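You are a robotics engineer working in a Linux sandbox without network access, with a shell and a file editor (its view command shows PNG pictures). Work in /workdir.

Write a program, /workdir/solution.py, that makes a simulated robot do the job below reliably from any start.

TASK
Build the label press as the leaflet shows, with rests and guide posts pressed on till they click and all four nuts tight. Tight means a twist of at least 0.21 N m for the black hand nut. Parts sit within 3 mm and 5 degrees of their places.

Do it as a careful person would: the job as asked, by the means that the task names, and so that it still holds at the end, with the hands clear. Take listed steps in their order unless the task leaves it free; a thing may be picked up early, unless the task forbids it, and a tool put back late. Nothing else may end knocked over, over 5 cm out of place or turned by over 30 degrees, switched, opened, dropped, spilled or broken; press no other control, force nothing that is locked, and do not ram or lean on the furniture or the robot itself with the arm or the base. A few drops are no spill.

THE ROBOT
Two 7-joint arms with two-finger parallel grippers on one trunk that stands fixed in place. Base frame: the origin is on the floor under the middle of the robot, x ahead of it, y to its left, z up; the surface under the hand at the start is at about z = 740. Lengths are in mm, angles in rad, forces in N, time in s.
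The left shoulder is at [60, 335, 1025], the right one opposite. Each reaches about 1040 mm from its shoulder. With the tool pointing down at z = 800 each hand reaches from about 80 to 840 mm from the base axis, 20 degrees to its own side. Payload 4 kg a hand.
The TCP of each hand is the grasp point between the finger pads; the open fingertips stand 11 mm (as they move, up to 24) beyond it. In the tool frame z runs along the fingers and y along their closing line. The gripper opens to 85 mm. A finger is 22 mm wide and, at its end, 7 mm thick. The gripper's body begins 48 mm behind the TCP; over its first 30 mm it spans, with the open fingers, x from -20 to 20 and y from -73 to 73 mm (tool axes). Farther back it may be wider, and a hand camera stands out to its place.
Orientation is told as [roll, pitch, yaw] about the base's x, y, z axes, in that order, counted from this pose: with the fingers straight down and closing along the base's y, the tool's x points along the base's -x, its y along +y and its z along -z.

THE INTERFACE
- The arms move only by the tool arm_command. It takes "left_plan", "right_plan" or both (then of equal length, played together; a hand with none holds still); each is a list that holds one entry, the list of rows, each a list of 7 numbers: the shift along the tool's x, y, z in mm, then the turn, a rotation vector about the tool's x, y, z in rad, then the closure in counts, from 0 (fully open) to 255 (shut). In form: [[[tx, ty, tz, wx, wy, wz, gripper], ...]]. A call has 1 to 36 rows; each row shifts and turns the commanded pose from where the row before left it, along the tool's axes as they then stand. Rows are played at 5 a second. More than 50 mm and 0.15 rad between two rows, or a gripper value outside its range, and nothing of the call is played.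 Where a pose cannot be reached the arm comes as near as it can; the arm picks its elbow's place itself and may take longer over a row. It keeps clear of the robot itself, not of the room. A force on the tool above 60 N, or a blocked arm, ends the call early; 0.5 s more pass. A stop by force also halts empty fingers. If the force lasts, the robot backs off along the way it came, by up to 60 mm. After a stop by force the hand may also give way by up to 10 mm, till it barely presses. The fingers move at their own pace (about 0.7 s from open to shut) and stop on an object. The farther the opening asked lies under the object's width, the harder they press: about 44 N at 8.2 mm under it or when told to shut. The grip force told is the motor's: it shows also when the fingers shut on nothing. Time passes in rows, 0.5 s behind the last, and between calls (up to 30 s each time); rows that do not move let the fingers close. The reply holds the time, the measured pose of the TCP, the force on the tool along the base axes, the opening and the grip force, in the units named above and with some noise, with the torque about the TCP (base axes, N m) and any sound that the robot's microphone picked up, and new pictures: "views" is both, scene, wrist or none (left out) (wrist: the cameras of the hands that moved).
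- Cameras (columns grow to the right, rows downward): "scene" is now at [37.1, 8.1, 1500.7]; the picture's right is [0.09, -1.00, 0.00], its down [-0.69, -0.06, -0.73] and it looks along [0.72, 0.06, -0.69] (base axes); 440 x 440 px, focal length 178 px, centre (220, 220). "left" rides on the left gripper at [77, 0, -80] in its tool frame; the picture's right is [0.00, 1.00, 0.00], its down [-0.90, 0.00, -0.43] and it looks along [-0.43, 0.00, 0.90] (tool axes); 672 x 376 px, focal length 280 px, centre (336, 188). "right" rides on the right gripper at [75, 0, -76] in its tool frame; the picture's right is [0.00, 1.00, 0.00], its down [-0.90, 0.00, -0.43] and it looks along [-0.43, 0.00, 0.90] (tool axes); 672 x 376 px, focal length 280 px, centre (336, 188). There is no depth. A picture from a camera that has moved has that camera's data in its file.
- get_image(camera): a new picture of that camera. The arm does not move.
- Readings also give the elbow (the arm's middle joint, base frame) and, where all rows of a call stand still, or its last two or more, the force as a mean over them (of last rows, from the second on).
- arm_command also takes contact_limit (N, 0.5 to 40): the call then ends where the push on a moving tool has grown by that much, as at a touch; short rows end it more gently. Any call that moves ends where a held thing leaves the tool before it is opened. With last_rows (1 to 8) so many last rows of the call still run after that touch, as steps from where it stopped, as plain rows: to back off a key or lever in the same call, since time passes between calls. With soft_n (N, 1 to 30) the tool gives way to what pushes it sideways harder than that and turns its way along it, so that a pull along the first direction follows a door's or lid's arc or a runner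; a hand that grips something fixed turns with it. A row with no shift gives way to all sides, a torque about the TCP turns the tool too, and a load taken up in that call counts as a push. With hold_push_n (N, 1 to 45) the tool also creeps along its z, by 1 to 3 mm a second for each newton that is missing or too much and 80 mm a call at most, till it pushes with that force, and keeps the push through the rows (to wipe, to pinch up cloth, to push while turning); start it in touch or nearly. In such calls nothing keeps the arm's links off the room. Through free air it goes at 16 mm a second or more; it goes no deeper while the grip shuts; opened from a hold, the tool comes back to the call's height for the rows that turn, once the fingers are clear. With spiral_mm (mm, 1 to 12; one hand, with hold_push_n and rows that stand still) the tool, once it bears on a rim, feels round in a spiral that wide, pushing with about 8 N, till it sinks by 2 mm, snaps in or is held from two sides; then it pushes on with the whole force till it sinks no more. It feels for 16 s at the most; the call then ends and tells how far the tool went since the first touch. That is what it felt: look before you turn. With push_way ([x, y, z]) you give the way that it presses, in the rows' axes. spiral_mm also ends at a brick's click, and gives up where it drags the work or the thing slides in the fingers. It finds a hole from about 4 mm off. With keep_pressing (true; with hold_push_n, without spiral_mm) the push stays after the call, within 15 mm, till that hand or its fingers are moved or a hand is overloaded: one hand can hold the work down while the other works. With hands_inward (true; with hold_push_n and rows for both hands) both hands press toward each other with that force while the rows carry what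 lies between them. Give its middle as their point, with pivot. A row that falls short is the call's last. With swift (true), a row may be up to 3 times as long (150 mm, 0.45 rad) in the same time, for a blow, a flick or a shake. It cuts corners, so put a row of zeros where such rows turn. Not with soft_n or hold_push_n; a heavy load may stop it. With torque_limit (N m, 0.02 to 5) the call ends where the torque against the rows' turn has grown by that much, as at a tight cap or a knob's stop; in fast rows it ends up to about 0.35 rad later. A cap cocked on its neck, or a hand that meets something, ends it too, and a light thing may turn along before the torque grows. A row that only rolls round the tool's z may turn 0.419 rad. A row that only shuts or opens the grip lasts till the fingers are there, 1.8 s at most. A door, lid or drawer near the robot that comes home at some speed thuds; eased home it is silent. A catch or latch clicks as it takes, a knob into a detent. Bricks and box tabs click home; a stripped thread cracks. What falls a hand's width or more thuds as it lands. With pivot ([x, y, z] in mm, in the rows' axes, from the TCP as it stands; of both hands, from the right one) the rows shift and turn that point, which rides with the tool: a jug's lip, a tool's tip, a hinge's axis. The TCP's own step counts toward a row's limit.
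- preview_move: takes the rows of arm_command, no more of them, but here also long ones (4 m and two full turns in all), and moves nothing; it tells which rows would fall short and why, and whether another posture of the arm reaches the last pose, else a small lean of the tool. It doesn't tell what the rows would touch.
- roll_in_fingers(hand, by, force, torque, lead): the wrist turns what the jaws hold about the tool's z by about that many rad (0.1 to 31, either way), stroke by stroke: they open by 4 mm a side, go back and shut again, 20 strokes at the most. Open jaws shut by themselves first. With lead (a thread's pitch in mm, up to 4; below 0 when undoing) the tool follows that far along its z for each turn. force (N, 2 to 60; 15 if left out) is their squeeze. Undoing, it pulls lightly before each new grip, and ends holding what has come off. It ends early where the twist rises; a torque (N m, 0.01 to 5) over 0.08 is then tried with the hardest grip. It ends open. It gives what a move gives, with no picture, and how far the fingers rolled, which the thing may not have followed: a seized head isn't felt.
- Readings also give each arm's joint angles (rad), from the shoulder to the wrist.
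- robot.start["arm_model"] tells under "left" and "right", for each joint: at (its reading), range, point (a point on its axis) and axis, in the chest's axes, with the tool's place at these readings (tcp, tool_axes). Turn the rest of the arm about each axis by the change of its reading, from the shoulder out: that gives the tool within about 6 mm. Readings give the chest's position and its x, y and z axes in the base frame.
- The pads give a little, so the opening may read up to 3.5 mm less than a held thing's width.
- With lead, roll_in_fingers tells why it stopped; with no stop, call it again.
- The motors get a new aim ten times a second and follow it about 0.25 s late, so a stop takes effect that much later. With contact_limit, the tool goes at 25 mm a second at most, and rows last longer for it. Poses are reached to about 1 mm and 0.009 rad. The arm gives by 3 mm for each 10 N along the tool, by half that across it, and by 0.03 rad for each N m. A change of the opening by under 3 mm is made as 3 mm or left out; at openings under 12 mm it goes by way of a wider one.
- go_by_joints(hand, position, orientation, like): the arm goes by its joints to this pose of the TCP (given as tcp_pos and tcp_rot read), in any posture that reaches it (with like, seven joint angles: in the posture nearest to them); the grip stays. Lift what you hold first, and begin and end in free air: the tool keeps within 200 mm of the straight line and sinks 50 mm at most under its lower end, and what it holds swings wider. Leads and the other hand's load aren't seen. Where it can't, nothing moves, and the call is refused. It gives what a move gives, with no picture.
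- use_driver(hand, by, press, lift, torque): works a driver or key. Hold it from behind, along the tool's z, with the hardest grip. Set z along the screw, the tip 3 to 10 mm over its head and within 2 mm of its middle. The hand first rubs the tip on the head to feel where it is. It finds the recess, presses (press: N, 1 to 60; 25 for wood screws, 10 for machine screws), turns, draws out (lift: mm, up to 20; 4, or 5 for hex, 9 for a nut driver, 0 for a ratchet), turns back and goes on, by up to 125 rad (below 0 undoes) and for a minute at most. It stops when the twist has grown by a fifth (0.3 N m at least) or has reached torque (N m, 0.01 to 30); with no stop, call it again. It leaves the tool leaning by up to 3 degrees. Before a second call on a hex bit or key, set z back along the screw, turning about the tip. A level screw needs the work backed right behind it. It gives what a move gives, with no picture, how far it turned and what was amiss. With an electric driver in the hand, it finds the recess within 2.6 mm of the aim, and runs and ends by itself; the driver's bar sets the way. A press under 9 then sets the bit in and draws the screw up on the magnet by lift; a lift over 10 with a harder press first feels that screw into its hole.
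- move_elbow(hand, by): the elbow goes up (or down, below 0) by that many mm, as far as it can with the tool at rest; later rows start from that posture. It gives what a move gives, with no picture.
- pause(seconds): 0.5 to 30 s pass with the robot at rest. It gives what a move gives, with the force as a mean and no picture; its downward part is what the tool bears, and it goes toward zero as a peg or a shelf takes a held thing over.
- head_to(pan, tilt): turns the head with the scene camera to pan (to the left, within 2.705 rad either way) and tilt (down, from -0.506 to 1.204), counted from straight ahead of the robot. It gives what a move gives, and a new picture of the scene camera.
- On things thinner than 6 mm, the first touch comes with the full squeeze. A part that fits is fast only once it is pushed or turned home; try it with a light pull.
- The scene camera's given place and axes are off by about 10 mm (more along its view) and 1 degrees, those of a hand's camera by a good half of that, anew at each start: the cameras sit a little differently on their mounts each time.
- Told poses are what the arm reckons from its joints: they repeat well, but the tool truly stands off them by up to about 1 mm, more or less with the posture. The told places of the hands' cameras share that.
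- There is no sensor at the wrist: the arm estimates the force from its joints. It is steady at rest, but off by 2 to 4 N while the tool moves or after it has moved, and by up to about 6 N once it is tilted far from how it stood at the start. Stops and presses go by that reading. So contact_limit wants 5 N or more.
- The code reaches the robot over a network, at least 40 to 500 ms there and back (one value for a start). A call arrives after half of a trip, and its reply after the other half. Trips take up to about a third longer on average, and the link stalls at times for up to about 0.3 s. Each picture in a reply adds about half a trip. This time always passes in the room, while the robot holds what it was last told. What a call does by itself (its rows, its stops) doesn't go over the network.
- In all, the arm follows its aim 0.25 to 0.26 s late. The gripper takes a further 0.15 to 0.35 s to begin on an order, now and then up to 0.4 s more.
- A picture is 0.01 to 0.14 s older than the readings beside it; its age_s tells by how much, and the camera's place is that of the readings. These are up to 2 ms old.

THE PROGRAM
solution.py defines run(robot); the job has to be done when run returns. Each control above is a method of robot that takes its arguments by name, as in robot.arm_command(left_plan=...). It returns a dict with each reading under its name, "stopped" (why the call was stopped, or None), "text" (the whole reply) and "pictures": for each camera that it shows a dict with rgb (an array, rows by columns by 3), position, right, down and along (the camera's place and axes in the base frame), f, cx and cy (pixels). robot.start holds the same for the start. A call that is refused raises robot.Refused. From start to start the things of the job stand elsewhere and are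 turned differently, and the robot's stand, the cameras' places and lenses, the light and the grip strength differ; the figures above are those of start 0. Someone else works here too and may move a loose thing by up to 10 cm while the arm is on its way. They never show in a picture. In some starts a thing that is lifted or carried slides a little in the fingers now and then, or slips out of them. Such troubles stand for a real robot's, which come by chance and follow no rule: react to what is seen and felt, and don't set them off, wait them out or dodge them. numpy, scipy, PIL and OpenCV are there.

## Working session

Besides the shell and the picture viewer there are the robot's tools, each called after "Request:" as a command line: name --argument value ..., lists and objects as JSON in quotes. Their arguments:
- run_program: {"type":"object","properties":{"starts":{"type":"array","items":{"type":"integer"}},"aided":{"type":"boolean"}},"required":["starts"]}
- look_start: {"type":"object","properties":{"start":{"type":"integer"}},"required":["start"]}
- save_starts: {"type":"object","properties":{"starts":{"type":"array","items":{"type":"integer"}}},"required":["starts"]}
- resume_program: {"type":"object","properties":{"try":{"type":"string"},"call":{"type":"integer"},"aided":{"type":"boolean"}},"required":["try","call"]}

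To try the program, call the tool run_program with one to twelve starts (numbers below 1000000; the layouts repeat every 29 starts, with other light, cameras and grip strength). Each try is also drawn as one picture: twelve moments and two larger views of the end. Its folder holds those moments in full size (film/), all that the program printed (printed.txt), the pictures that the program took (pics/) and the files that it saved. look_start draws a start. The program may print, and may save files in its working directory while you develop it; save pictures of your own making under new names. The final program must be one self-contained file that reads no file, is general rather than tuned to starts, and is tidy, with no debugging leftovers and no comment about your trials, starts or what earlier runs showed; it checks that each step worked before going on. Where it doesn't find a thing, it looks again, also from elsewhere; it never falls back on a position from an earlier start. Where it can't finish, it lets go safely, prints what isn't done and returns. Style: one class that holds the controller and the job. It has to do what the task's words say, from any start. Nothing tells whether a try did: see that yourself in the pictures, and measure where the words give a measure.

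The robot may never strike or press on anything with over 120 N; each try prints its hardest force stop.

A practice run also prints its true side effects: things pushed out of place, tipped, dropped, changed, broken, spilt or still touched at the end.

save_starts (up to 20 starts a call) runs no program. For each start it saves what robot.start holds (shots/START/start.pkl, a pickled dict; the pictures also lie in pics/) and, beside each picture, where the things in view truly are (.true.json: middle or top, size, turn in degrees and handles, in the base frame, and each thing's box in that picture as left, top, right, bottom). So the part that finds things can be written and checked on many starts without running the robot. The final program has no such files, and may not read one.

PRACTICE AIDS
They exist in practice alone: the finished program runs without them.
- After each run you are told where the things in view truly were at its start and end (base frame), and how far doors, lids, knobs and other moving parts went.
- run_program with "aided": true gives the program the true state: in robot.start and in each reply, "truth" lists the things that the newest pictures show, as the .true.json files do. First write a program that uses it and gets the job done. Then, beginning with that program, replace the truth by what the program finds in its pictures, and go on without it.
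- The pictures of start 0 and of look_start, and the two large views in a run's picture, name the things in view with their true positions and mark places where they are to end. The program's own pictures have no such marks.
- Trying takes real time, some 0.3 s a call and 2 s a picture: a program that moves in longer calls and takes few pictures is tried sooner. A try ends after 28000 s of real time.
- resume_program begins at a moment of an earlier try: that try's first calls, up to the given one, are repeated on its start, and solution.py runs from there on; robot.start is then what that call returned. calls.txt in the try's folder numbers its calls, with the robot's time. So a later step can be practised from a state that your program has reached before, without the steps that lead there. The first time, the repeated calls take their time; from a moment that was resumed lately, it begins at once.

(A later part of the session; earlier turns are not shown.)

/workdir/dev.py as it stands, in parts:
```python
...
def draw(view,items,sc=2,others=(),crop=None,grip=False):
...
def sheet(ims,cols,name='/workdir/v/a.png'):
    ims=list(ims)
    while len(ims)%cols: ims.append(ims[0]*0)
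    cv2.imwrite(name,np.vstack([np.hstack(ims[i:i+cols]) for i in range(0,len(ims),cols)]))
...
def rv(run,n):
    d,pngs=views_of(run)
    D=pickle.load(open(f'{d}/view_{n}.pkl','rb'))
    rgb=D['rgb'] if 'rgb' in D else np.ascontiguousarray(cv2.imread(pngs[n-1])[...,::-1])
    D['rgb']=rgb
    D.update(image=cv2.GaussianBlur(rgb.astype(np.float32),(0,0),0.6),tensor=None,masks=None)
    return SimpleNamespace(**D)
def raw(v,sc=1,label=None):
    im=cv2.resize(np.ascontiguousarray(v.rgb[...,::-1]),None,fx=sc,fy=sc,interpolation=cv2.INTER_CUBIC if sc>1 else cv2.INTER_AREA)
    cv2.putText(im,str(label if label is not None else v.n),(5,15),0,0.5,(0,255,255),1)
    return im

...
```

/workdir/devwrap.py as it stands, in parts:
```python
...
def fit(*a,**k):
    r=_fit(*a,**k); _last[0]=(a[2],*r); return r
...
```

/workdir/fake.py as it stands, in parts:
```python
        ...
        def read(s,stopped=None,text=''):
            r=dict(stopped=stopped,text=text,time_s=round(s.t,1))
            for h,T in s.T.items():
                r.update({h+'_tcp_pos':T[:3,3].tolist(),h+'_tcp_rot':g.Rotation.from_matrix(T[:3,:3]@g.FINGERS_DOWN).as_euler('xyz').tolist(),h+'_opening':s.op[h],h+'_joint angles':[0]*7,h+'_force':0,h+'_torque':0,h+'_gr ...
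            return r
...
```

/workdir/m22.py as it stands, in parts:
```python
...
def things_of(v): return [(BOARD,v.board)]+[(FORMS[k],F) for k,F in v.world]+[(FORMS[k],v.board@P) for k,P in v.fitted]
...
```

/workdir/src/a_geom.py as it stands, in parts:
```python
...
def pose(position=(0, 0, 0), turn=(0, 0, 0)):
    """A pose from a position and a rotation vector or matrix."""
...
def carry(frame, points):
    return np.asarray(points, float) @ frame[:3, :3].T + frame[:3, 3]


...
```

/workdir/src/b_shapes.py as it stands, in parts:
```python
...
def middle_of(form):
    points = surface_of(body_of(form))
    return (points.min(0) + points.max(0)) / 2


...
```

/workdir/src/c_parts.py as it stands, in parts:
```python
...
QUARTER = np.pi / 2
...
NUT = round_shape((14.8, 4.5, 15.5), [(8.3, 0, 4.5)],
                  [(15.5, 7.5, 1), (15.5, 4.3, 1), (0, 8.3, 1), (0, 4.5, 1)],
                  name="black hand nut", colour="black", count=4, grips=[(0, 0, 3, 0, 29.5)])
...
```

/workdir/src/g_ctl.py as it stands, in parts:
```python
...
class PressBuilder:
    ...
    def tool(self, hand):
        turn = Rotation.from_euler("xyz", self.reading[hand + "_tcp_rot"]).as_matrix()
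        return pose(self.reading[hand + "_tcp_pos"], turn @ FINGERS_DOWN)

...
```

```bash
cd /workdir && python3 - <<'E'
from dev import *
for n in (76,77,78):
    v=rv('021_start125',n); print(n,v.tool[:3,3],[(t['name'].split()[-1],t['centre'],t['yaw'],t['tilt']) for t in v.truth if t['name'].split()[-1] in('top',) ])
sheet([raw(rv('021_start125',n)) for n in (75,76,77,78)],2)
E
sed -n 490,510p runs/021_start125/log.txt | grep -v "^    \|^  File" | cut -c1-200; grep "#299" runs/021_start125/log.txt
```

```text
76 [ 774.5 -294.3  843.8] [('top', [762.0, -294.0, 747.0], -89.0, 0), ('top', [716.0, -367.0, 747.0], -50.0, 0)]
77 [712.1 107.7 850.1] [('top', [697.0, 104.0, 821.0], -83.0, 10), ('top', [716.0, -367.0, 747.0], -50.0, 0)]
78 [822.6 -20.8 780.7] [('top', [808.0, -21.0, 751.0], -91.0, 7), ('top', [716.0, -367.0, 747.0], -50.0, 0)]
TROUBLE step 9 RuntimeError('the yellow bearing top is not in the fingers as it should be')
Traceback (most recent call last):
RuntimeError: the yellow bearing top is not in the fingers as it should be

clear_hands
  #299 714.6 r 27 [712.1 107.7 850.1] hd -0 err [ 2.3 -3.6 -1.7] [-0.9 -0.1  0.4] F [-0.8, -5.1, -0.1] T [-0.16, -0.27, 0.19] op 23.8/44.3 J [ 0.9  1.2  0.6  0.7 -0.3  1.  -0.6] 
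```

View /workdir/v/a.png

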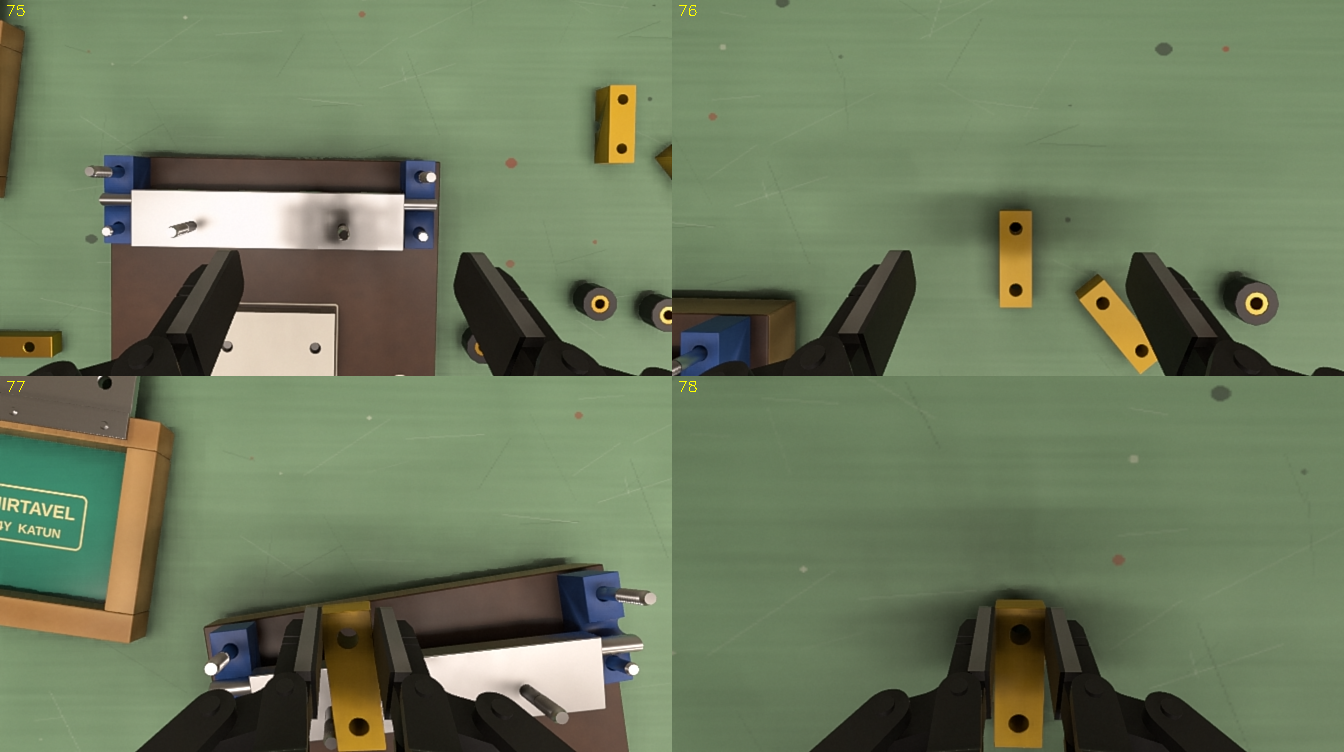

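```bash
cd /workdir && cat > m30.py <<'E'
# how held parts had moved in the fingers at the first look after a carry
import glob,re,sys,numpy as np,collections
R=collections.defaultdict(list)
for f in sorted(glob.glob('/workdir/runs/0*/log.txt')):
    if f.split('/')[3][:3]<'016': continue
    name=None
    for l in open(f):
        if l.startswith('pick '): name=l.split('<')[0].split()[-1]
        m=re.match(r'  held <.*> share (\S+) moved \[(.*?)\] \[(.*?)\]',l)
        if m and name:
            R[name].append((f.split('/')[3],float(m[1]),*map(float,m[2].split()),*map(float,m[3].split()))); name=None
for k,v in R.items():
    A=np.array([x[1:] for x in v]); print(k,len(v),'median',np.median(A,0).round(1))
    for x in v:
        d=np.array(x[2:])-np.median(A,0)[1:]
        if x[1]<0.62 or abs(d[:3]).max()>2.5 or abs(d[3:]).max()>1.5: print('     ',x)
E
python3 m30.py
```

```text
platen 27 median [ 1.   0.2  0.5 -0.2 -0.   0.   0. ]
rest 41 median [ 0.8  0.1  0.1 -0.5  0.   0.   0. ]
      ('018_start3', 0.55, -0.68, 0.02, 0.1, -0.0, -0.0, -0.0)
      ('020_start114', 0.61, -0.32, -1.27, -0.27, -0.0, 0.0, 0.0)
post 35 median [ 0.9  0.  -0.1 -0.3  0.   0.   0. ]
block 35 median [ 0.9 -0.   0.2 -1.   0.  -0.1 -0.1]
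      ('018_start9', 0.84, 0.0, 0.31, -3.6, -0.0, -0.21, -0.46)
      ('021_start121', 0.36, 1.88, 1.02, 0.3, -0.01, 0.03, 0.65)
      ('021_start124', 0.9, -0.27, 0.51, -4.65, -0.0, -0.13, 0.55)
bar 16 median [ 0.8  0.   0.1 -1.1 -0.2 -1.  -0.3]
      ('018_start9', 0.88, -0.47, -1.04, -4.73, -0.8, -1.99, -0.42)
      ('020_start115', 0.3, -0.75, -0.63, 0.06, -0.22, -0.65, -0.28)
      ('021_start119', 0.72, 0.5, -1.4, -2.14, 0.19, -2.54, 0.82)
      ('021_start121', 0.75, -0.36, 0.21, -2.92, 0.05, 3.3, 1.18)
top 30 median [ 1.  -0.4  0.1 -0.9  0.  -0.   0. ]
      ('020_start115', 0.59, 0.21, 1.12, 3.42, -0.01, 0.19, 0.46)
      ('020_start115', 0.71, 0.18, -0.06, 2.75, -0.01, 0.14, 1.27)
      ('021_start125', 0.45, -0.8, 0.04, -0.65, 0.0, -0.03, -0.02)
nut 36 median [ 0.9 -0.8  0.1 -1.   0.  -0.   0. ]
screen 11 median [ 0.9  0.3  0.3 -0.3  0.1 -0.1 -0.2]
strip 9 median [ 0.9  0.2 -0.1 -0.3  0.   0.2 -0.1]
```

```bash
cd /workdir && cat > m31.py <<'E'
exec(open('/workdir/m22.py').read().split("if __name__")[0])
ims=[]
for n in (118,148,166):
    views=[rv('021_start118',n+k) for k in range(4)]; th=things_of(views[0])
    F=pose((635,-350,754.5),(0,QUARTER,0))
    G,sh,c=fit(views,NUT,F,(2,2,0.3,0.01,0.01,0.01),th,about=pose(carry(F,middle_of(NUT)))); print(G[:3,3],G[:3,2],sh,c)
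    G2,sh,c=fit(views,NUT,F,(5,5,5,.27,.27,.27),th,about=pose(carry(F,middle_of(NUT)))); print(G2[:3,3],G2[:3,2],sh,c)
    for v in views: ims.append(draw(v,[(NUT,G)],8,crop=330))
sheet(ims,4)
E
python3 m31.py
```

```text
[ 635.19 -349.14  754.37] [ 1.   -0.   -0.01] 0.8157835602894251 445.02
[ 635.16 -349.13  754.26] [ 1.   -0.   -0.01] 0.8173349534224382 444.42
[ 635.09 -349.4   754.14] [ 1. -0. -0.] 0.8420413122721748 444.42
[ 635.03 -349.33  753.69] [ 1.   -0.   -0.01] 0.8433913865262589 444.42
[ 635.1  -349.4   754.04] [ 1. -0. -0.] 0.8355130106512068 445.02
[ 635.02 -349.37  753.51] [ 1.   -0.01 -0.01] 0.8389213157775666 442.02
```

View /workdir/v/a.png

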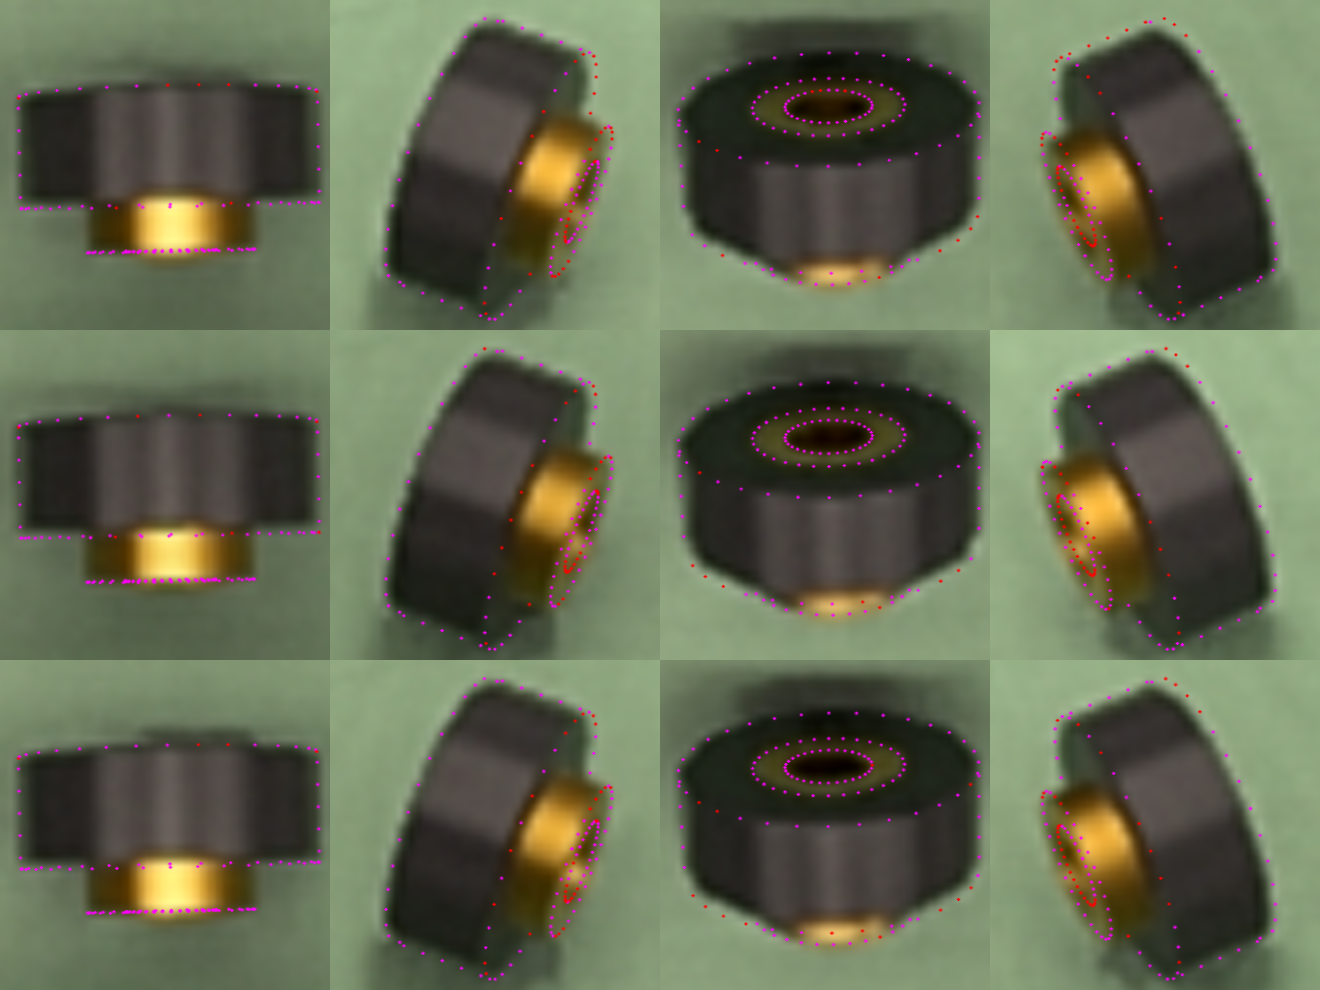

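```bash
cd /workdir && ls && wc -l src/*.py && cat build.sh
```

```text
body.txt
body_roll.txt
build.sh
cal0L.npy
dev.py
devwrap.py
e1.py
e2.py
e3.py
ev.py
fake.py
fix0.pkl
fix7.pkl
geo.py
lg.sh
lib0.py
lib1.py
m1.py
m10.py
m11.py
m12.py
m13.py
m14.py
m15.py
m16.py
m17.py
m18.py
m19.py
m2.py
m20.py
m21.py
m22.py
m23.py
m24.py
m25.py
m26.py
m27.py
m28.py
m29.py
m3.py
m30.py
m31.py
m4.py
m5.py
m6.py
m7.py
m8.py
m9.pkl
m9.py
mk.sh
mkres.py
mont.py
pics
runs
shots
sm.sh
solution.py
src
src_v1
src_v2
src_v3
src_v4
start0
t1.py
t_res.py
t_slip.py
tab.py
tr.py
v
   81 src/a_geom.py
  197 src/b_shapes.py
  112 src/c_parts.py
  172 src/d_fit.py
  247 src/e_find.py
  138 src/f_arm.py
  118 src/g_ctl.py
  147 src/h_1_look.py
  193 src/h_2_hands.py
  263 src/h_3_job.py
 1668 total
#!/bin/bash
cd /workdir; cat src/a_geom.py src/b_shapes.py src/c_parts.py src/d_fit.py src/e_find.py src/f_arm.py src/g_ctl.py $(ls src/h_*.py 2>/dev/null) "$@" > solution.py; python3 -c "import ast;ast.parse(open('/workdir/solution.py').read())"
```

```bash
cd /workdir && cat src/h_3_job.py
```

```text
    # ------------------------------------------------------------ sliding the board

    def handle(self, hand, goal):
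        """How a hand holds the board by a guide post or its bare pin: pose on the board, width."""
        place = pose((-70, 105.5 * SIDE[hand], 0))
        grips = ([(x, 0, 4, 0, 19) for x in (0, -5, -10)] if self.filled(place)
                 else [(0, 0, 2.5, 0, 10)])
        points = carry(inverse(self.board), self.obstacles(POST, self.board @ place))
        points = points[norm(points[:, :2] - place[:2, 3]) > 11]
        plan = cheapest(
            SimpleNamespace(hand=hand, tool=tool, width=grip[4], cost=-grip[0] + sum(
                awkwardness(hand, board @ tool, grip[4] + 14, carry(board, points))
                for board in (self.board, goal)))
            for grip, lean, turn in product(grips, rad([25, 35, 45]), np.arange(-8, 9) * ROUND)
            for tool in [place @ flat(0, 0, 0, turn) @ grip_pose(grip, lean)])
        if not plan:
            raise RuntimeError("the board cannot be reached")
        return plan

    def lane(self, goal, count=6):
        """The board's poses on its way to the goal."""
        return [flat(*(self.board + share * (goal - self.board))[:3, 3],
                     (1 - share) * yaw_of(self.board) + share * yaw_of(goal))
                for share in np.linspace(0, 1, count)]

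    def in_the_way(self, goal):
        """The loose parts that the board would meet, or come to stand too close to."""
        return [part for part in self.loose() if any(
            distance_to(BOARD, board, carry(part.frame, surface_of(part.form))) < room
            for board, room in zip(self.lane(goal), (-2, 6, 6, 6, 6, 25)))
            and lowest(part.form, part.frame) < BOARD_TOP - 5]

    def slide_board(self, goal):
        """Slides the board over the table with both hands, unless its way proves not to be free."""
        plans = {hand: self.handle(hand, goal) for hand in SIDE}
        tools = {}
        self.park("right")
        for hand, plan in plans.items():
            self.closure[hand] = 0.0
            self.travel(hand, raised(self.board @ plan.tool, HOVER))
            view = self.look(hand)
            tools[hand] = self.see_board(view) @ plan.tool
            self.take_in(view)
        if self.missing() or self.in_the_way(goal):
            return
        if not all(self.come_down(hand, tools[hand], plan.width + 14) for hand, plan in plans.items()):
            raise RuntimeError("the board cannot be gripped")
        self.closure = {hand: closure_for(0) for hand in SIDE}
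        self.play({hand: [self.aim[hand]] for hand in SIDE})
        if not all(self.grips(plan) for plan in plans.values()):
            raise RuntimeError("the board cannot be gripped")
        start, ahead = self.board, (goal - self.board)[:3, 3]
        goal = shifted(goal, 3 * ahead / max(norm(ahead), 3))      # the arms give a little
        count = int(norm(ahead) / 8 + abs(yaw_of(goal) - yaw_of(start)) / 0.04) + 3
        self.play({hand: [board @ inverse(start) @ self.aim[hand] for board in self.lane(goal, count)]
                   for hand in SIDE})
        self.board = on_table(self.tool("left") @ inverse(plans["left"].tool))
        self.closure = {hand: closure_for(plans[hand].width + 14) for hand in SIDE}
        self.play({hand: [self.aim[hand]] for hand in SIDE})
        self.play({hand: [raised(self.aim[hand], z) for z in (10, 40, 75, 100)] for hand in SIDE})
        self.see_board(self.look("left"))

    def move_board(self, goals):
        """Clears the way to the one of the goals that takes least, and slides the board there."""
        for _ in range(12):
            self.account_for_parts()
            if any(alike(self.board, goal, 5, 0.04) for goal in goals):
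                return
            goal = min(goals, key=lambda goal: len(self.in_the_way(goal)))
            parts = self.in_the_way(goal)
            if not parts:
                self.slide_board(goal)
            elif not self.set_aside(parts[0], parts[0].frame[:3, 3],
                                    [(BOARD, board) for board in self.lane(goal)]):
                self.stand_up(parts[0])
        raise RuntimeError("the board could not be moved")

    def draw_board_near(self, form, goal, leans):
        """Keeps the board where the step can be done and its feet stay well on the table.
        The nuts need it close by, since they are turned with the hand straight down."""
        least, best, most = (105, 130, 500) if form.clicks or form is PLATEN else (92, 99, 140)
        if not (least < self.board[0, 3] - self.edge < most
                and self.plan(SimpleNamespace(form=form, frame=goal), goal, leans)):
            self.move_board([flat(self.edge + best, y, BOARD_TOP) for y in (0, 10, -10)])

    # ------------------------------------------------------------ fitting the parts

    def see_held(self, view, plan):
        """Measures how the part sits in the fingers."""
        form, frame = plan.part.form, view.tool @ plan.held
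        about = flat(*carry(view.tool, (0, 0, 15))[:2], frame[2, 3], heading_of(view.tool))
        spread = (2, 2, 1.5, *np.array([2, 2, 6]) * 1e-4 * radius_of(form))
        frame, share, _ = fit([view], form, frame, spread, (), (6, 4, 3, 2, 1.5), about)
        if share < 0.45:
            raise RuntimeError(f"the {form.name} is not in the fingers as it should be")
        plan.held = inverse(view.tool) @ frame
        return frame

    def line_up(self, plan, place, height):
        """Holds the part over its place on the board; gives the tool's pose with the part home."""
        hand, form = plan.hand, plan.part.form
        for _ in range(3):
            view = self.look(hand)
            held = self.see_held(view, plan)
            seat = self.see_board(view, [(form, held)]) @ place @ plan.goal_turn
            seat = flat(*seat[:3, 3], yaw_of(held if form.period == ROUND else seat))
            tool = seat @ inverse(plan.held)
            self.aim[hand] = view.tool
            if alike(seat, raised(held, seat[2, 3] - held[2, 3]), 3, 0.03):
                break
            self.move(hand, raised(tool, height))
        return tool

    def put_on(self, plan, place, entry):
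        """Sets the held part onto its pins or studs; gives the tool's pose with the part home.
        A part with holes that comes down on their tips feels round for them."""
        hand, form = plan.hand, plan.part.form
        limit, deepest, enough = 15, -3, 0.6 * (entry if form.clicks else min(entry, 8))
        if form is NUT:
            limit, deepest, enough = 7, entry - 7, entry - 2
        for _ in range(3):
            tool = self.line_up(plan, place, entry + 12)
            if self.move(hand, raised(tool, entry + 4), step=8):
                break
            if self.touch(hand, raised(tool, deepest), limit) + deepest > enough and form is not BAR:
                self.play({hand: [self.aim[hand]] * 5}, hold_push_n=max(8, limit - 3), spiral_mm=3,
                          push_way=(-self.tool(hand)[2, :3]).tolist())
                self.aim[hand] = self.tool(hand)
            if self.tool(hand)[2, 3] - tool[2, 3] < enough or form is NUT:
                return tool
            self.move(hand, raised(tool, entry + 12), step=8)
        raise RuntimeError(f"the {form.name} would not go on")

    def press_on(self, plan, tool):
        """Lets go of a rest or post and presses it down with the fingertips till it clicks."""
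        hand = plan.hand
        top = carry(tool @ plan.held, (0, 0, plan.part.form.rods[:, 4].max()))
        press = shifted(tool, top - carry(tool, (-8, 0, fingertip(0))))
        self.let_go(hand, plan.width + 8, 45)
        for force in (26, 33, 40):
            if not self.clicked:
                self.set_jaws(hand, 0)
                self.move(hand, raised(press, 12))
                self.touch(hand, raised(press, -18), force)
                self.move(hand, raised(press, 30))
        return self.clicked

    def tighten(self, plan, tool):
        """Lets the nut settle on its stud and centres the hand on it. Then screws it down till
        the twist has twice risen to well over what is asked."""
        hand, turned, stops = plan.hand, 0.0, 0
        centred = pose([*(tool @ plan.held)[:2, 3], tool[2, 3] + 3], tool[:3, :3])
        self.held = None
        self.set_jaws(hand, plan.width + 14)
        self.move(hand, raised(centred, 3), step=4)
        while stops < 2 and turned < 100:
            before = self.reading[hand + "_joint angles"][6]
            stops += "rose to the torque" in self.call(
                "roll_in_fingers", hand=hand, by=31, lead=1.25, torque=0.42 if turned < 55 else 0.3)
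            rolled = re.search(r"fingers rolled: (\S+)", self.reading["text"])
            turned += max(float(rolled[1]) if rolled else 0, 5)
            self.aim[hand] = self.tool(hand)
            self.set_jaws(hand, plan.width + 14)
            back = SIDE[hand] * (before - self.reading[hand + "_joint angles"][6])
            self.play({hand: [self.aim[hand] @ flat(0, 0, 0, turn)
                              for turn in np.linspace(0, back, int(abs(back) / 0.35) + 2)]})
            self.move(hand, centred, step=4)
        return stops > 0

    def sits(self, hand, form, place):
        """Whether the pictures show a part in its place; in doubt, from several sides."""
        views = [self.look(hand)]
        for _ in range(2):
            seat = self.see_board(views[0], [(form, self.board @ place)]) @ place
            frame, share, _ = fit(views, form, seat, (2, 2, 2, 0.02, 0.02, 0.02), self.things())
            if share > 0.6 and alike(seat, frame, 3, rad(4)):
                return True
            if len(views) == 1:
                views = self.look_round(seat[:3, 3])
        return False

    def fit_part(self, form, place, entry):
        """One step of the leaflet. A nut has to come tight, a rest or post has to click, and
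        any other part has to show in its place."""
        if self.filled(place):
            return
        leans, reached = ((0.0,), raised(place, entry)) if form is NUT else (LEANS, place)
        self.account_for_parts()
        self.draw_board_near(form, self.board @ reached, leans)
        plan = self.take(form, self.board @ reached, leans)
        hand, part = plan.hand, plan.part
        self.bring(plan, raised(self.board @ place @ plan.goal_turn, entry + 12))
        self.clicked = False
        tool = self.put_on(plan, place, entry)
        self.lose(part, self.board @ place)
        fasten = self.tighten if form is NUT else self.press_on if form.clicks else None
        if fasten and fasten(plan, tool):
            part.place = place
        self.let_go(hand, max(plan.width + 8, self.opening(hand)), (tool - self.aim[hand])[2, 3] + HOVER)
        self.set_jaws(hand, 85)
        if fasten:
            self.see_board(self.look(hand))
        elif self.sits(hand, form, place):
            part.place = place
        if part.place is None:
            raise RuntimeError(f"the {form.name} does not sit in its place")

    # ------------------------------------------------------------ the whole job

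    def clear_hands(self):
        """Sets down what is held, and takes both hands up and away."""
        for hand in SIDE:
            self.aim[hand] = self.tool(hand)
        if self.held:
            plan = self.held
            now = self.tool(plan.hand) @ plan.held
            for spot in self.free_spots(plan.part, now[:3, 3], [now]):
                if awkwardness(plan.hand, spot @ inverse(plan.held), plan.opening,
                               self.obstacles(plan.part.form, spot, plan.part)) < np.inf:
                    self.put_down(plan, spot)
                    self.lose(plan.part, spot)
                    break
        for hand in SIDE:
            if self.aim[hand][2, 3] < 900:
                self.let_go(hand, self.opening(hand) + 10, 50)
        self.park(*SIDE)

    def attempt(self, step):
        """Does a step; after a mishap it clears the hands, looks at the board and tries again."""
        for number in range(6):
            try:
                if number:
                    self.clear_hands()
                if number and self.board is not None:
                    self.see_board(self.look_at("left", self.board[:3, 3], 290, rad(-20)), (), 110)
                return step()
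            except (RuntimeError, self.robot.Refused) as error:
                trouble = error
        raise trouble

    def steps(self):
        return [("look over the table", self.survey),
                *((f"fit a {form.name}", partial(self.fit_part, form, pose(place), entry))
                  for form, place, entry in STEPS),
                ("slide the press back", lambda: self.move_board([self.board_home]))]

    def build(self):
        steps = self.steps()
        try:
            while steps:
                self.attempt(steps[0][1])
                steps.pop(0)
            print("The press is built.")
        except Exception as error:
            print(f"Stopped: {error}. Not done: {', '.join(name for name, _ in steps)}.")
        try:
            self.attempt(self.clear_hands)
        except Exception as error:
            print(f"The hands could not be taken clear: {error}.")


def run(robot):
    PressBuilder(robot).build()
```

```bash
cd /workdir && cat src/h_2_hands.py src/f_arm.py
```

```text
    # ------------------------------------------------------------ picking up and setting down
    # A plan has the part, the hand, the width gripped, the opening to come with, and the tool's
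    # pose in the part's frame; once the part is taken, held is the part's pose in the tool's.

    def obstacles(self, form, frame, but=None):
        """The points around a part's pose that the hand might meet."""
        points = points_of(self.things(but))
        points = points[points[:, 2] > lowest(form, frame) + 2]
        return points[norm(points - frame[:3, 3]) < 320]

    def plan(self, part, goal, leans=LEANS):
        """The best plan to bring an upright part to the goal, or None."""
        form, plans = part.form, []
        here, there = (self.obstacles(form, frame, part) for frame in (part.frame, goal))
        for hand, grip, lean in product(SIDE, form.grips, leans):
            tool, width = grip_pose(grip, lean), grip[4]
            drop, goal_turn = best_turn(hand, form, goal, tool, width + 8, there)
            for gap in (16, 9) if drop < np.inf else ():
                pick, turn = best_turn(hand, form, part.frame, tool, width + gap, here)
                plans.append(SimpleNamespace(
                    cost=pick + drop + 16 - gap + 8 * abs(lean - leans[0]) + 0.03 * width,
                    part=part, hand=hand, width=width, opening=width + gap, tool=turn @ tool,
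                    goal_turn=goal_turn @ inverse(turn)))
        return cheapest(plans)

    def pick(self, plan):
        """Looks at the part from above and takes it; tells whether the hand now holds it."""
        hand, part, before = plan.hand, plan.part, plan.part.frame
        for height in np.arange(HOVER, 200, 25):
            lookout = raised(before @ plan.tool, height)
            edges = carry(inverse(lookout @ self.mount[hand]) @ before, part.form.edges[:, :3])
            if (np.abs(edges[:, :2]) < edges[:, 2:] * (1.05, 0.55)).all():
                break
        self.go_over(hand, lookout)
        self.take_in(self.look(hand), part)
        return (not self.missing() and alike(before, part.frame, 12, 0.3)
                and awkwardness(hand, part.frame @ plan.tool, plan.opening,
                                self.obstacles(part.form, part.frame, part)) < np.inf
                and self.grasp(plan))

    def come_down(self, hand, tool, opening):
        """Brings the open fingers down round something; tells whether they got there."""
        self.aim[hand], self.closure[hand] = self.tool(hand), closure_for(opening)
        return not self.move(hand, raised(tool, 40)) and self.touch(hand, tool, 10, 4) < 3

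    def grasp(self, plan):
        hand, part = plan.hand, plan.part
        if self.come_down(hand, part.frame @ plan.tool, plan.opening):
            self.set_jaws(hand, 0)
            if self.grips(plan):
                plan.held = inverse(self.tool(hand)) @ part.frame
                self.held, part.frame = plan, None
                return True
        self.let_go(hand, plan.opening)
        self.lose(part, part.frame)
        return False

    def grips(self, plan):
        return 0.7 * plan.width < self.opening(plan.hand) < plan.width + 4

    def let_go(self, hand, opening, height=HOVER):
        self.held = None
        self.set_jaws(hand, opening)
        self.move(hand, raised(self.aim[hand], height))

    def bring(self, plan, frame):
        """Carries the held part to a pose, just high enough to pass over everything."""
        hand = plan.hand
        start, goal = self.aim[hand], frame @ inverse(plan.held)
        load = points_of([(plan.part.form, plan.held), (hand_shape(round(plan.width)), np.eye(4))])
        across = skimming([within_reach(hand, tool) for tool in (start, *way(start, goal, 24))],
                          load, self.things(but=plan.part))
        tools = way(start, across[0], 20) + across[1:] + way(across[-1], goal, 20) + [goal]
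        stopped = self.play({hand: [within_reach(hand, tool) for tool in tools]})
        if stopped == SHORT:
            self.settle(hand)
        if stopped:
            raise RuntimeError(f"the {plan.part.form.name} could not be carried to its place")

    def put_down(self, plan, spot):
        """Sets the held part down on the table."""
        self.bring(plan, raised(spot, CLEARANCE))
        self.take_in(self.look(plan.hand))
        left = self.touch(plan.hand, raised(spot, -4) @ inverse(plan.held), 8, 2) - 4
        self.let_go(plan.hand, plan.opening)
        plan.part.frame = spot
        if abs(left) > 3 or tilt_of(spot) > 0.1:
            self.lose(plan.part, spot)

    def free_spots(self, part, near, stances, keep_clear=(), room=35):
        """Poses on the table with room around them for a part, the nearest first."""
        things = self.things(but=part) + list(keep_clear)
        places = [(x, y) for x in range(560, 860, 25) for y in range(-500, 501, 25)]
        for place, stance in product(sorted(places, key=lambda at: norm(at - near[:2])), stances):
            spot = pose((*place, 0), stance[:3, :3])
            spot = raised(spot, TABLE - lowest(part.form, spot))
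            points = carry(spot, surface_of(part.form)[::5])
            if points[:, 0].min() > self.edge + 35 and all(
                    distance_to(*thing, points) > room for thing in things):
                yield spot

    def set_aside(self, part, near, keep_clear=(), suits=None):
        """Moves a loose part to the nearest spot that suits; tells whether there is one."""
        stances = [flat(0, 0, 0, yaw) for yaw in np.arange(0, part.form.period - 0.01, QUARTER)]
        for spot in islice(self.free_spots(part, near, stances, keep_clear), 300):
            plan = (suits is None or suits(spot)) and self.plan(part, spot)
            if plan:
                if self.pick(plan):
                    self.put_down(plan, spot @ plan.goal_turn)
                return True
        return False

    def take(self, form, goal, leans):
        """Picks up a part of this kind that can be brought to the goal; gives the plan.
        One that no hand can bring there directly is first set down within reach."""
        def suits(spot):
            return self.plan(SimpleNamespace(form=form, frame=spot), goal, leans)

        for _ in range(8):
            self.account_for_parts()
            parts = sorted(self.loose(form), key=lambda part: norm((part.frame - goal)[:2, 3]))
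            parts = [part for part in parts if lowest(form, part.frame) > TABLE + 5] or parts
            plan = cheapest(self.plan(part, goal, leans) for part in parts)
            if plan and self.pick(plan):
                return plan
            if not plan and not any(self.set_aside(part, goal[:3, 3], (), suits) for part in parts):
                self.stand_up(parts[0])
        raise RuntimeError(f"a {form.name} could not be picked up")

    # ------------------------------------------------------------ parts that have fallen

    def plan_turn(self, part, lean, new_lean):
        """The best plan to take a part at one lean and set it down at another, or None."""
        form, plans = part.form, []
        here = self.obstacles(form, part.frame, part)
        for hand, gap, (tool, width, aside) in product(
                SIDE, (14, 8), level_grips(form, part.frame, lean, new_lean)):
            held = inverse(tool) @ part.frame
            stance = tool_pose((0, 0, 0), 0, new_lean) @ held
            if lean == new_lean or stance[2, 2] > part.frame[2, 2] + 0.5:
                height = carry(stance, middle_of(form))[2] - lowest(form, stance)
                plans.append(SimpleNamespace(
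                    cost=awkwardness(hand, tool, width + gap, here) - gap + 30 * aside + height,
                    part=part, hand=hand, width=width, opening=width + gap, tool=inverse(held),
                    stances=[flat(0, 0, 0, rad(turn)) @ stance for turn in (0, -80, 80)]))
        for plan in sorted((plan for plan in plans if plan.cost < np.inf), key=lambda p: p.cost):
            near = np.array([610, 335 * SIDE[plan.hand]])
            for plan.spot in islice(self.free_spots(part, near, plan.stances, room=50), 30):
                if awkwardness(plan.hand, plan.spot @ plan.tool, plan.opening,
                               self.obstacles(form, plan.spot, part)) < np.inf:
                    return plan
        return None

    def stand_up(self, part):
        """Gives a part a quarter turn toward upright. If it leans or lies too awkwardly for
        that, just lays it down in the open, or else takes a neighbour out of the way."""
        plan = None
        if alike(part.frame, levelled(part.form, part.frame), 1, 0.01):
            plan = cheapest(self.plan_turn(part, *rad(leans)) for leans in ((-25, 65), (65, -25)))
        plan = plan or cheapest(self.plan_turn(part, lean, lean) for lean in (*LEANS, rad(50), 0))
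        if not plan:
            return self.make_room(part)
        self.go_over(plan.hand, raised(part.frame @ plan.tool, HOVER))
        if self.grasp(plan):
            self.put_down(plan, plan.spot)
            self.lose(part, plan.spot)
        self.settle(plan.hand)

    def make_room(self, part):
        """Sets aside the nearest of the loose parts that stand close to this one."""
        def gap(other):
            return distance_to(part.form, part.frame, points_of([(other.form, other.frame)]))

        for other in sorted(self.loose(), key=gap):
            if (other is not part and gap(other) < 30 and tilt_of(other.frame) < 0.05
                    and self.set_aside(other, other.frame[:3, 3])):
                return
        self.lose(part, part.frame)
        raise RuntimeError(f"a {part.form.name} lies where it cannot be gripped")

    def account_for_parts(self):
        """Finds the parts that are missing and stands up those that have fallen over."""
        for _ in range(len(self.parts) + 8):
            toppled = [part for part in self.loose()
                       if tilt_of(part.frame) > (0.05 if part.form.tumbles else 0.6)]
            if self.missing():
                self.find(self.missing()[0])
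            elif toppled:
                self.stand_up(toppled[0])
            else:
                return
        raise RuntimeError("a part keeps falling over")

# ---------------------------------------------------------------- reach and ways

SIDE = {"left": 1, "right": -1}
WRIST = 309.5                        # from the TCP back to the wrist's centre
REACH = 718.0                        # from the shoulder to the wrist's centre
LEAN = rad(25)                       # at this lean the hand's camera looks straight down
LEANS = (LEAN, rad(35), rad(12))
HOVER = 75.0
CLEARANCE = 14.0


def heading_of(tool):
    return np.arctan2(tool[0, 1], -tool[1, 1])


def from_shoulder(hand, point):
    return point - np.array([60, 335 * SIDE[hand], 1025])


def bearing(hand, point):
    x, y, _ = from_shoulder(hand, point)
    return np.arctan2(y, x)


def stretch(hand, tool):
    """How far the wrist stands from the shoulder; infinite beyond the last joint's range."""
    wrist = carry(tool, (0, 0, -WRIST))
    twisted = abs(heading_of(tool) - bearing(hand, wrist)) > rad(150)
    return np.inf if twisted else norm(from_shoulder(hand, wrist))


def within_reach(hand, tool, reach=REACH):
    """The tool pose, drawn level toward the shoulder as far as is needed."""
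    arm = from_shoulder(hand, carry(tool, (0, 0, -WRIST)))
    share = np.sqrt(reach ** 2 - arm[2] ** 2) / norm(arm[:2])
    return shifted(tool, arm * (1, 1, 0) * min(0, share - 1))


def between(start, goal, share):
    """A tool pose on the way from start to goal; the heading never passes the back."""
    a, b = heading_of(start), heading_of(goal)
    first, last = flat(0, 0, 0, -a) @ start, flat(0, 0, 0, -b) @ goal
    turned = first @ pose(turn=share * turn_of(inverse(first) @ last))
    turned = flat(0, 0, 0, a + share * (b - a)) @ turned
    return pose((start + share * (goal - start))[:3, 3], turned[:3, :3])


def way(start, goal, step):
    """Tool poses, one for each row, at most step mm apart; quick ways begin and end slowly."""
    turn = sum(norm(turn_of(inverse(between(start, goal, s)) @ between(start, goal, s + 0.25)))
               for s in (0, 0.25, 0.5, 0.75))
    count = int(np.ceil(max(norm((goal - start)[:3, 3]) / step, turn / 0.13) - 1e-3))
    sizes = np.ones(count) if step < 10 or count == 0 else np.array([0.4, *np.ones(count), 0.3])
    return [between(start, goal, share) for share in np.cumsum(sizes) / max(sizes.sum(), 1)]


def skimming(tools, load, things):
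    """The tool poses, each at the height where the load's points pass clear over the things."""
    ground = cv2.dilate(height_map(things), np.ones((9, 9)))
    heights = np.array([tool[2, 3] + CLEARANCE + depths_in(ground, carry(tool, load)).max()
                        for tool in tools])
    rows_apart = np.abs(np.subtract.outer(*[np.arange(len(tools))] * 2))
    heights = (heights - 24 * np.maximum(rows_apart - 1, 0)).max(1)
    return [raised(tool, height - tool[2, 3]) for tool, height in zip(tools, heights)]


# ---------------------------------------------------------------- grips

def closure_for(opening):
    return float(np.interp(opening, (0, 18.4, 35.2, 52.4, 68.3, 85), (255, 200, 150, 100, 50, 0)))


def grip_pose(grip, lean):
    """The tool's pose in a part's frame."""
    x, y, z, heading, width = grip
    tool = tool_pose((0, 0, 0), heading, lean)
    behind = np.interp(lean, (0, rad(20)), (11, 4))
    corner = carry(flat(x, y, z, heading), (-behind, 0, 0))
    return shifted(tool, corner - carry(tool, (-11, 0, fingertip(width))))


def level_grips(form, frame, lean, new_lean):
    """Grips with a level closing line across a part that lies in any way: the tool's pose, the
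    width, and how far off the middle it is. The fingers stay over the part's underside, also
    when they have swung to the new lean."""
    points, middle = carry(frame, surface_of(body_of(form))), carry(frame, middle_of(form))
    axes = frame[:3, :3].T
    if form.period == ROUND and abs(axes[2, 2]) > 0.99:
        headings = np.arange(-4, 5) * rad(30)
    else:
        axes = [axes[2], np.cross(axes[2], (0, 0, 1))] if form.period == ROUND else axes
        headings = [np.arctan2(sign * x, -sign * y) for x, y, z in axes for sign in (-1, 1)
                    if abs(z) < np.hypot(x, y)]
    for heading, aside in product(headings, (0, -0.15, 0.15, -0.3, 0.3)):
        level = flat(*middle, heading)
        along, across, heights = carry(inverse(level), points).T
        width, off = np.ptp(across), aside * np.ptp(along)
        if width < 70:
            heights = heights[np.abs(along - off) < 11]
            tool = tool_pose(carry(level, (off, 0, (heights.min() + heights.max()) / 2)), heading, lean)
            tool = tool @ pose((0, 0, 5 - fingertip(width)))
            for each in (new_lean, lean):
                up = tool[:3, :3] @ tool_pose(middle, heading, each)[2, :3]
                corners = carry(tool, [(x, 0, fingertip(width)) for x in (-11, 11)])
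                tool = shifted(tool, up * max(0, (points @ up).min() + 2 - (corners @ up).min()))
            yield tool, width, abs(aside)


def awkwardness(hand, tool, opening, obstacles):
    """The cost of a tool pose: infinite out of reach or too close to the obstacle points."""
    far = max(stretch(hand, tool), stretch(hand, raised(tool, 40)))
    if far > REACH or lowest(hand_shape(round(opening)), tool) < TABLE + 0.5:
        return np.inf
    camera_high = tilt_of(tool) > rad(139) and tool[2, 0] > -0.1
    within = 55 + opening / 2 if camera_high else 320
    near = obstacles[np.square(obstacles - tool[:3, 3]).sum(1) < within ** 2]
    room = distance_to(hand_shape(round(opening)), tool, near)
    return (np.inf if room < 1 else 3 * max(0, 8 - room) + 0.2 * max(0, far - 690)
            + 4 * abs(heading_of(tool) - bearing(hand, tool[:3, 3])))


def best_turn(hand, form, frame, tool_in_part, opening, obstacles):
    """Of the turns that leave a part the same, the best for this hand: (cost, turn)."""
    turns = [flat(0, 0, 0, turn) for turn in np.arange(0, 2 * np.pi - 0.01, form.period)]
    costs = [awkwardness(hand, frame @ turn @ tool_in_part, opening, obstacles) for turn in turns]
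    return min(costs), turns[np.argmin(costs)]


def cheapest(plans):
    return min((plan for plan in plans if plan and plan.cost < np.inf),
               key=lambda plan: plan.cost, default=None)


def camera_pose(picture):
    axes = np.array([picture["right"], picture["down"], picture["along"]]).T
    return pose(picture["position"], Rotation.from_matrix(axes).as_matrix())
```

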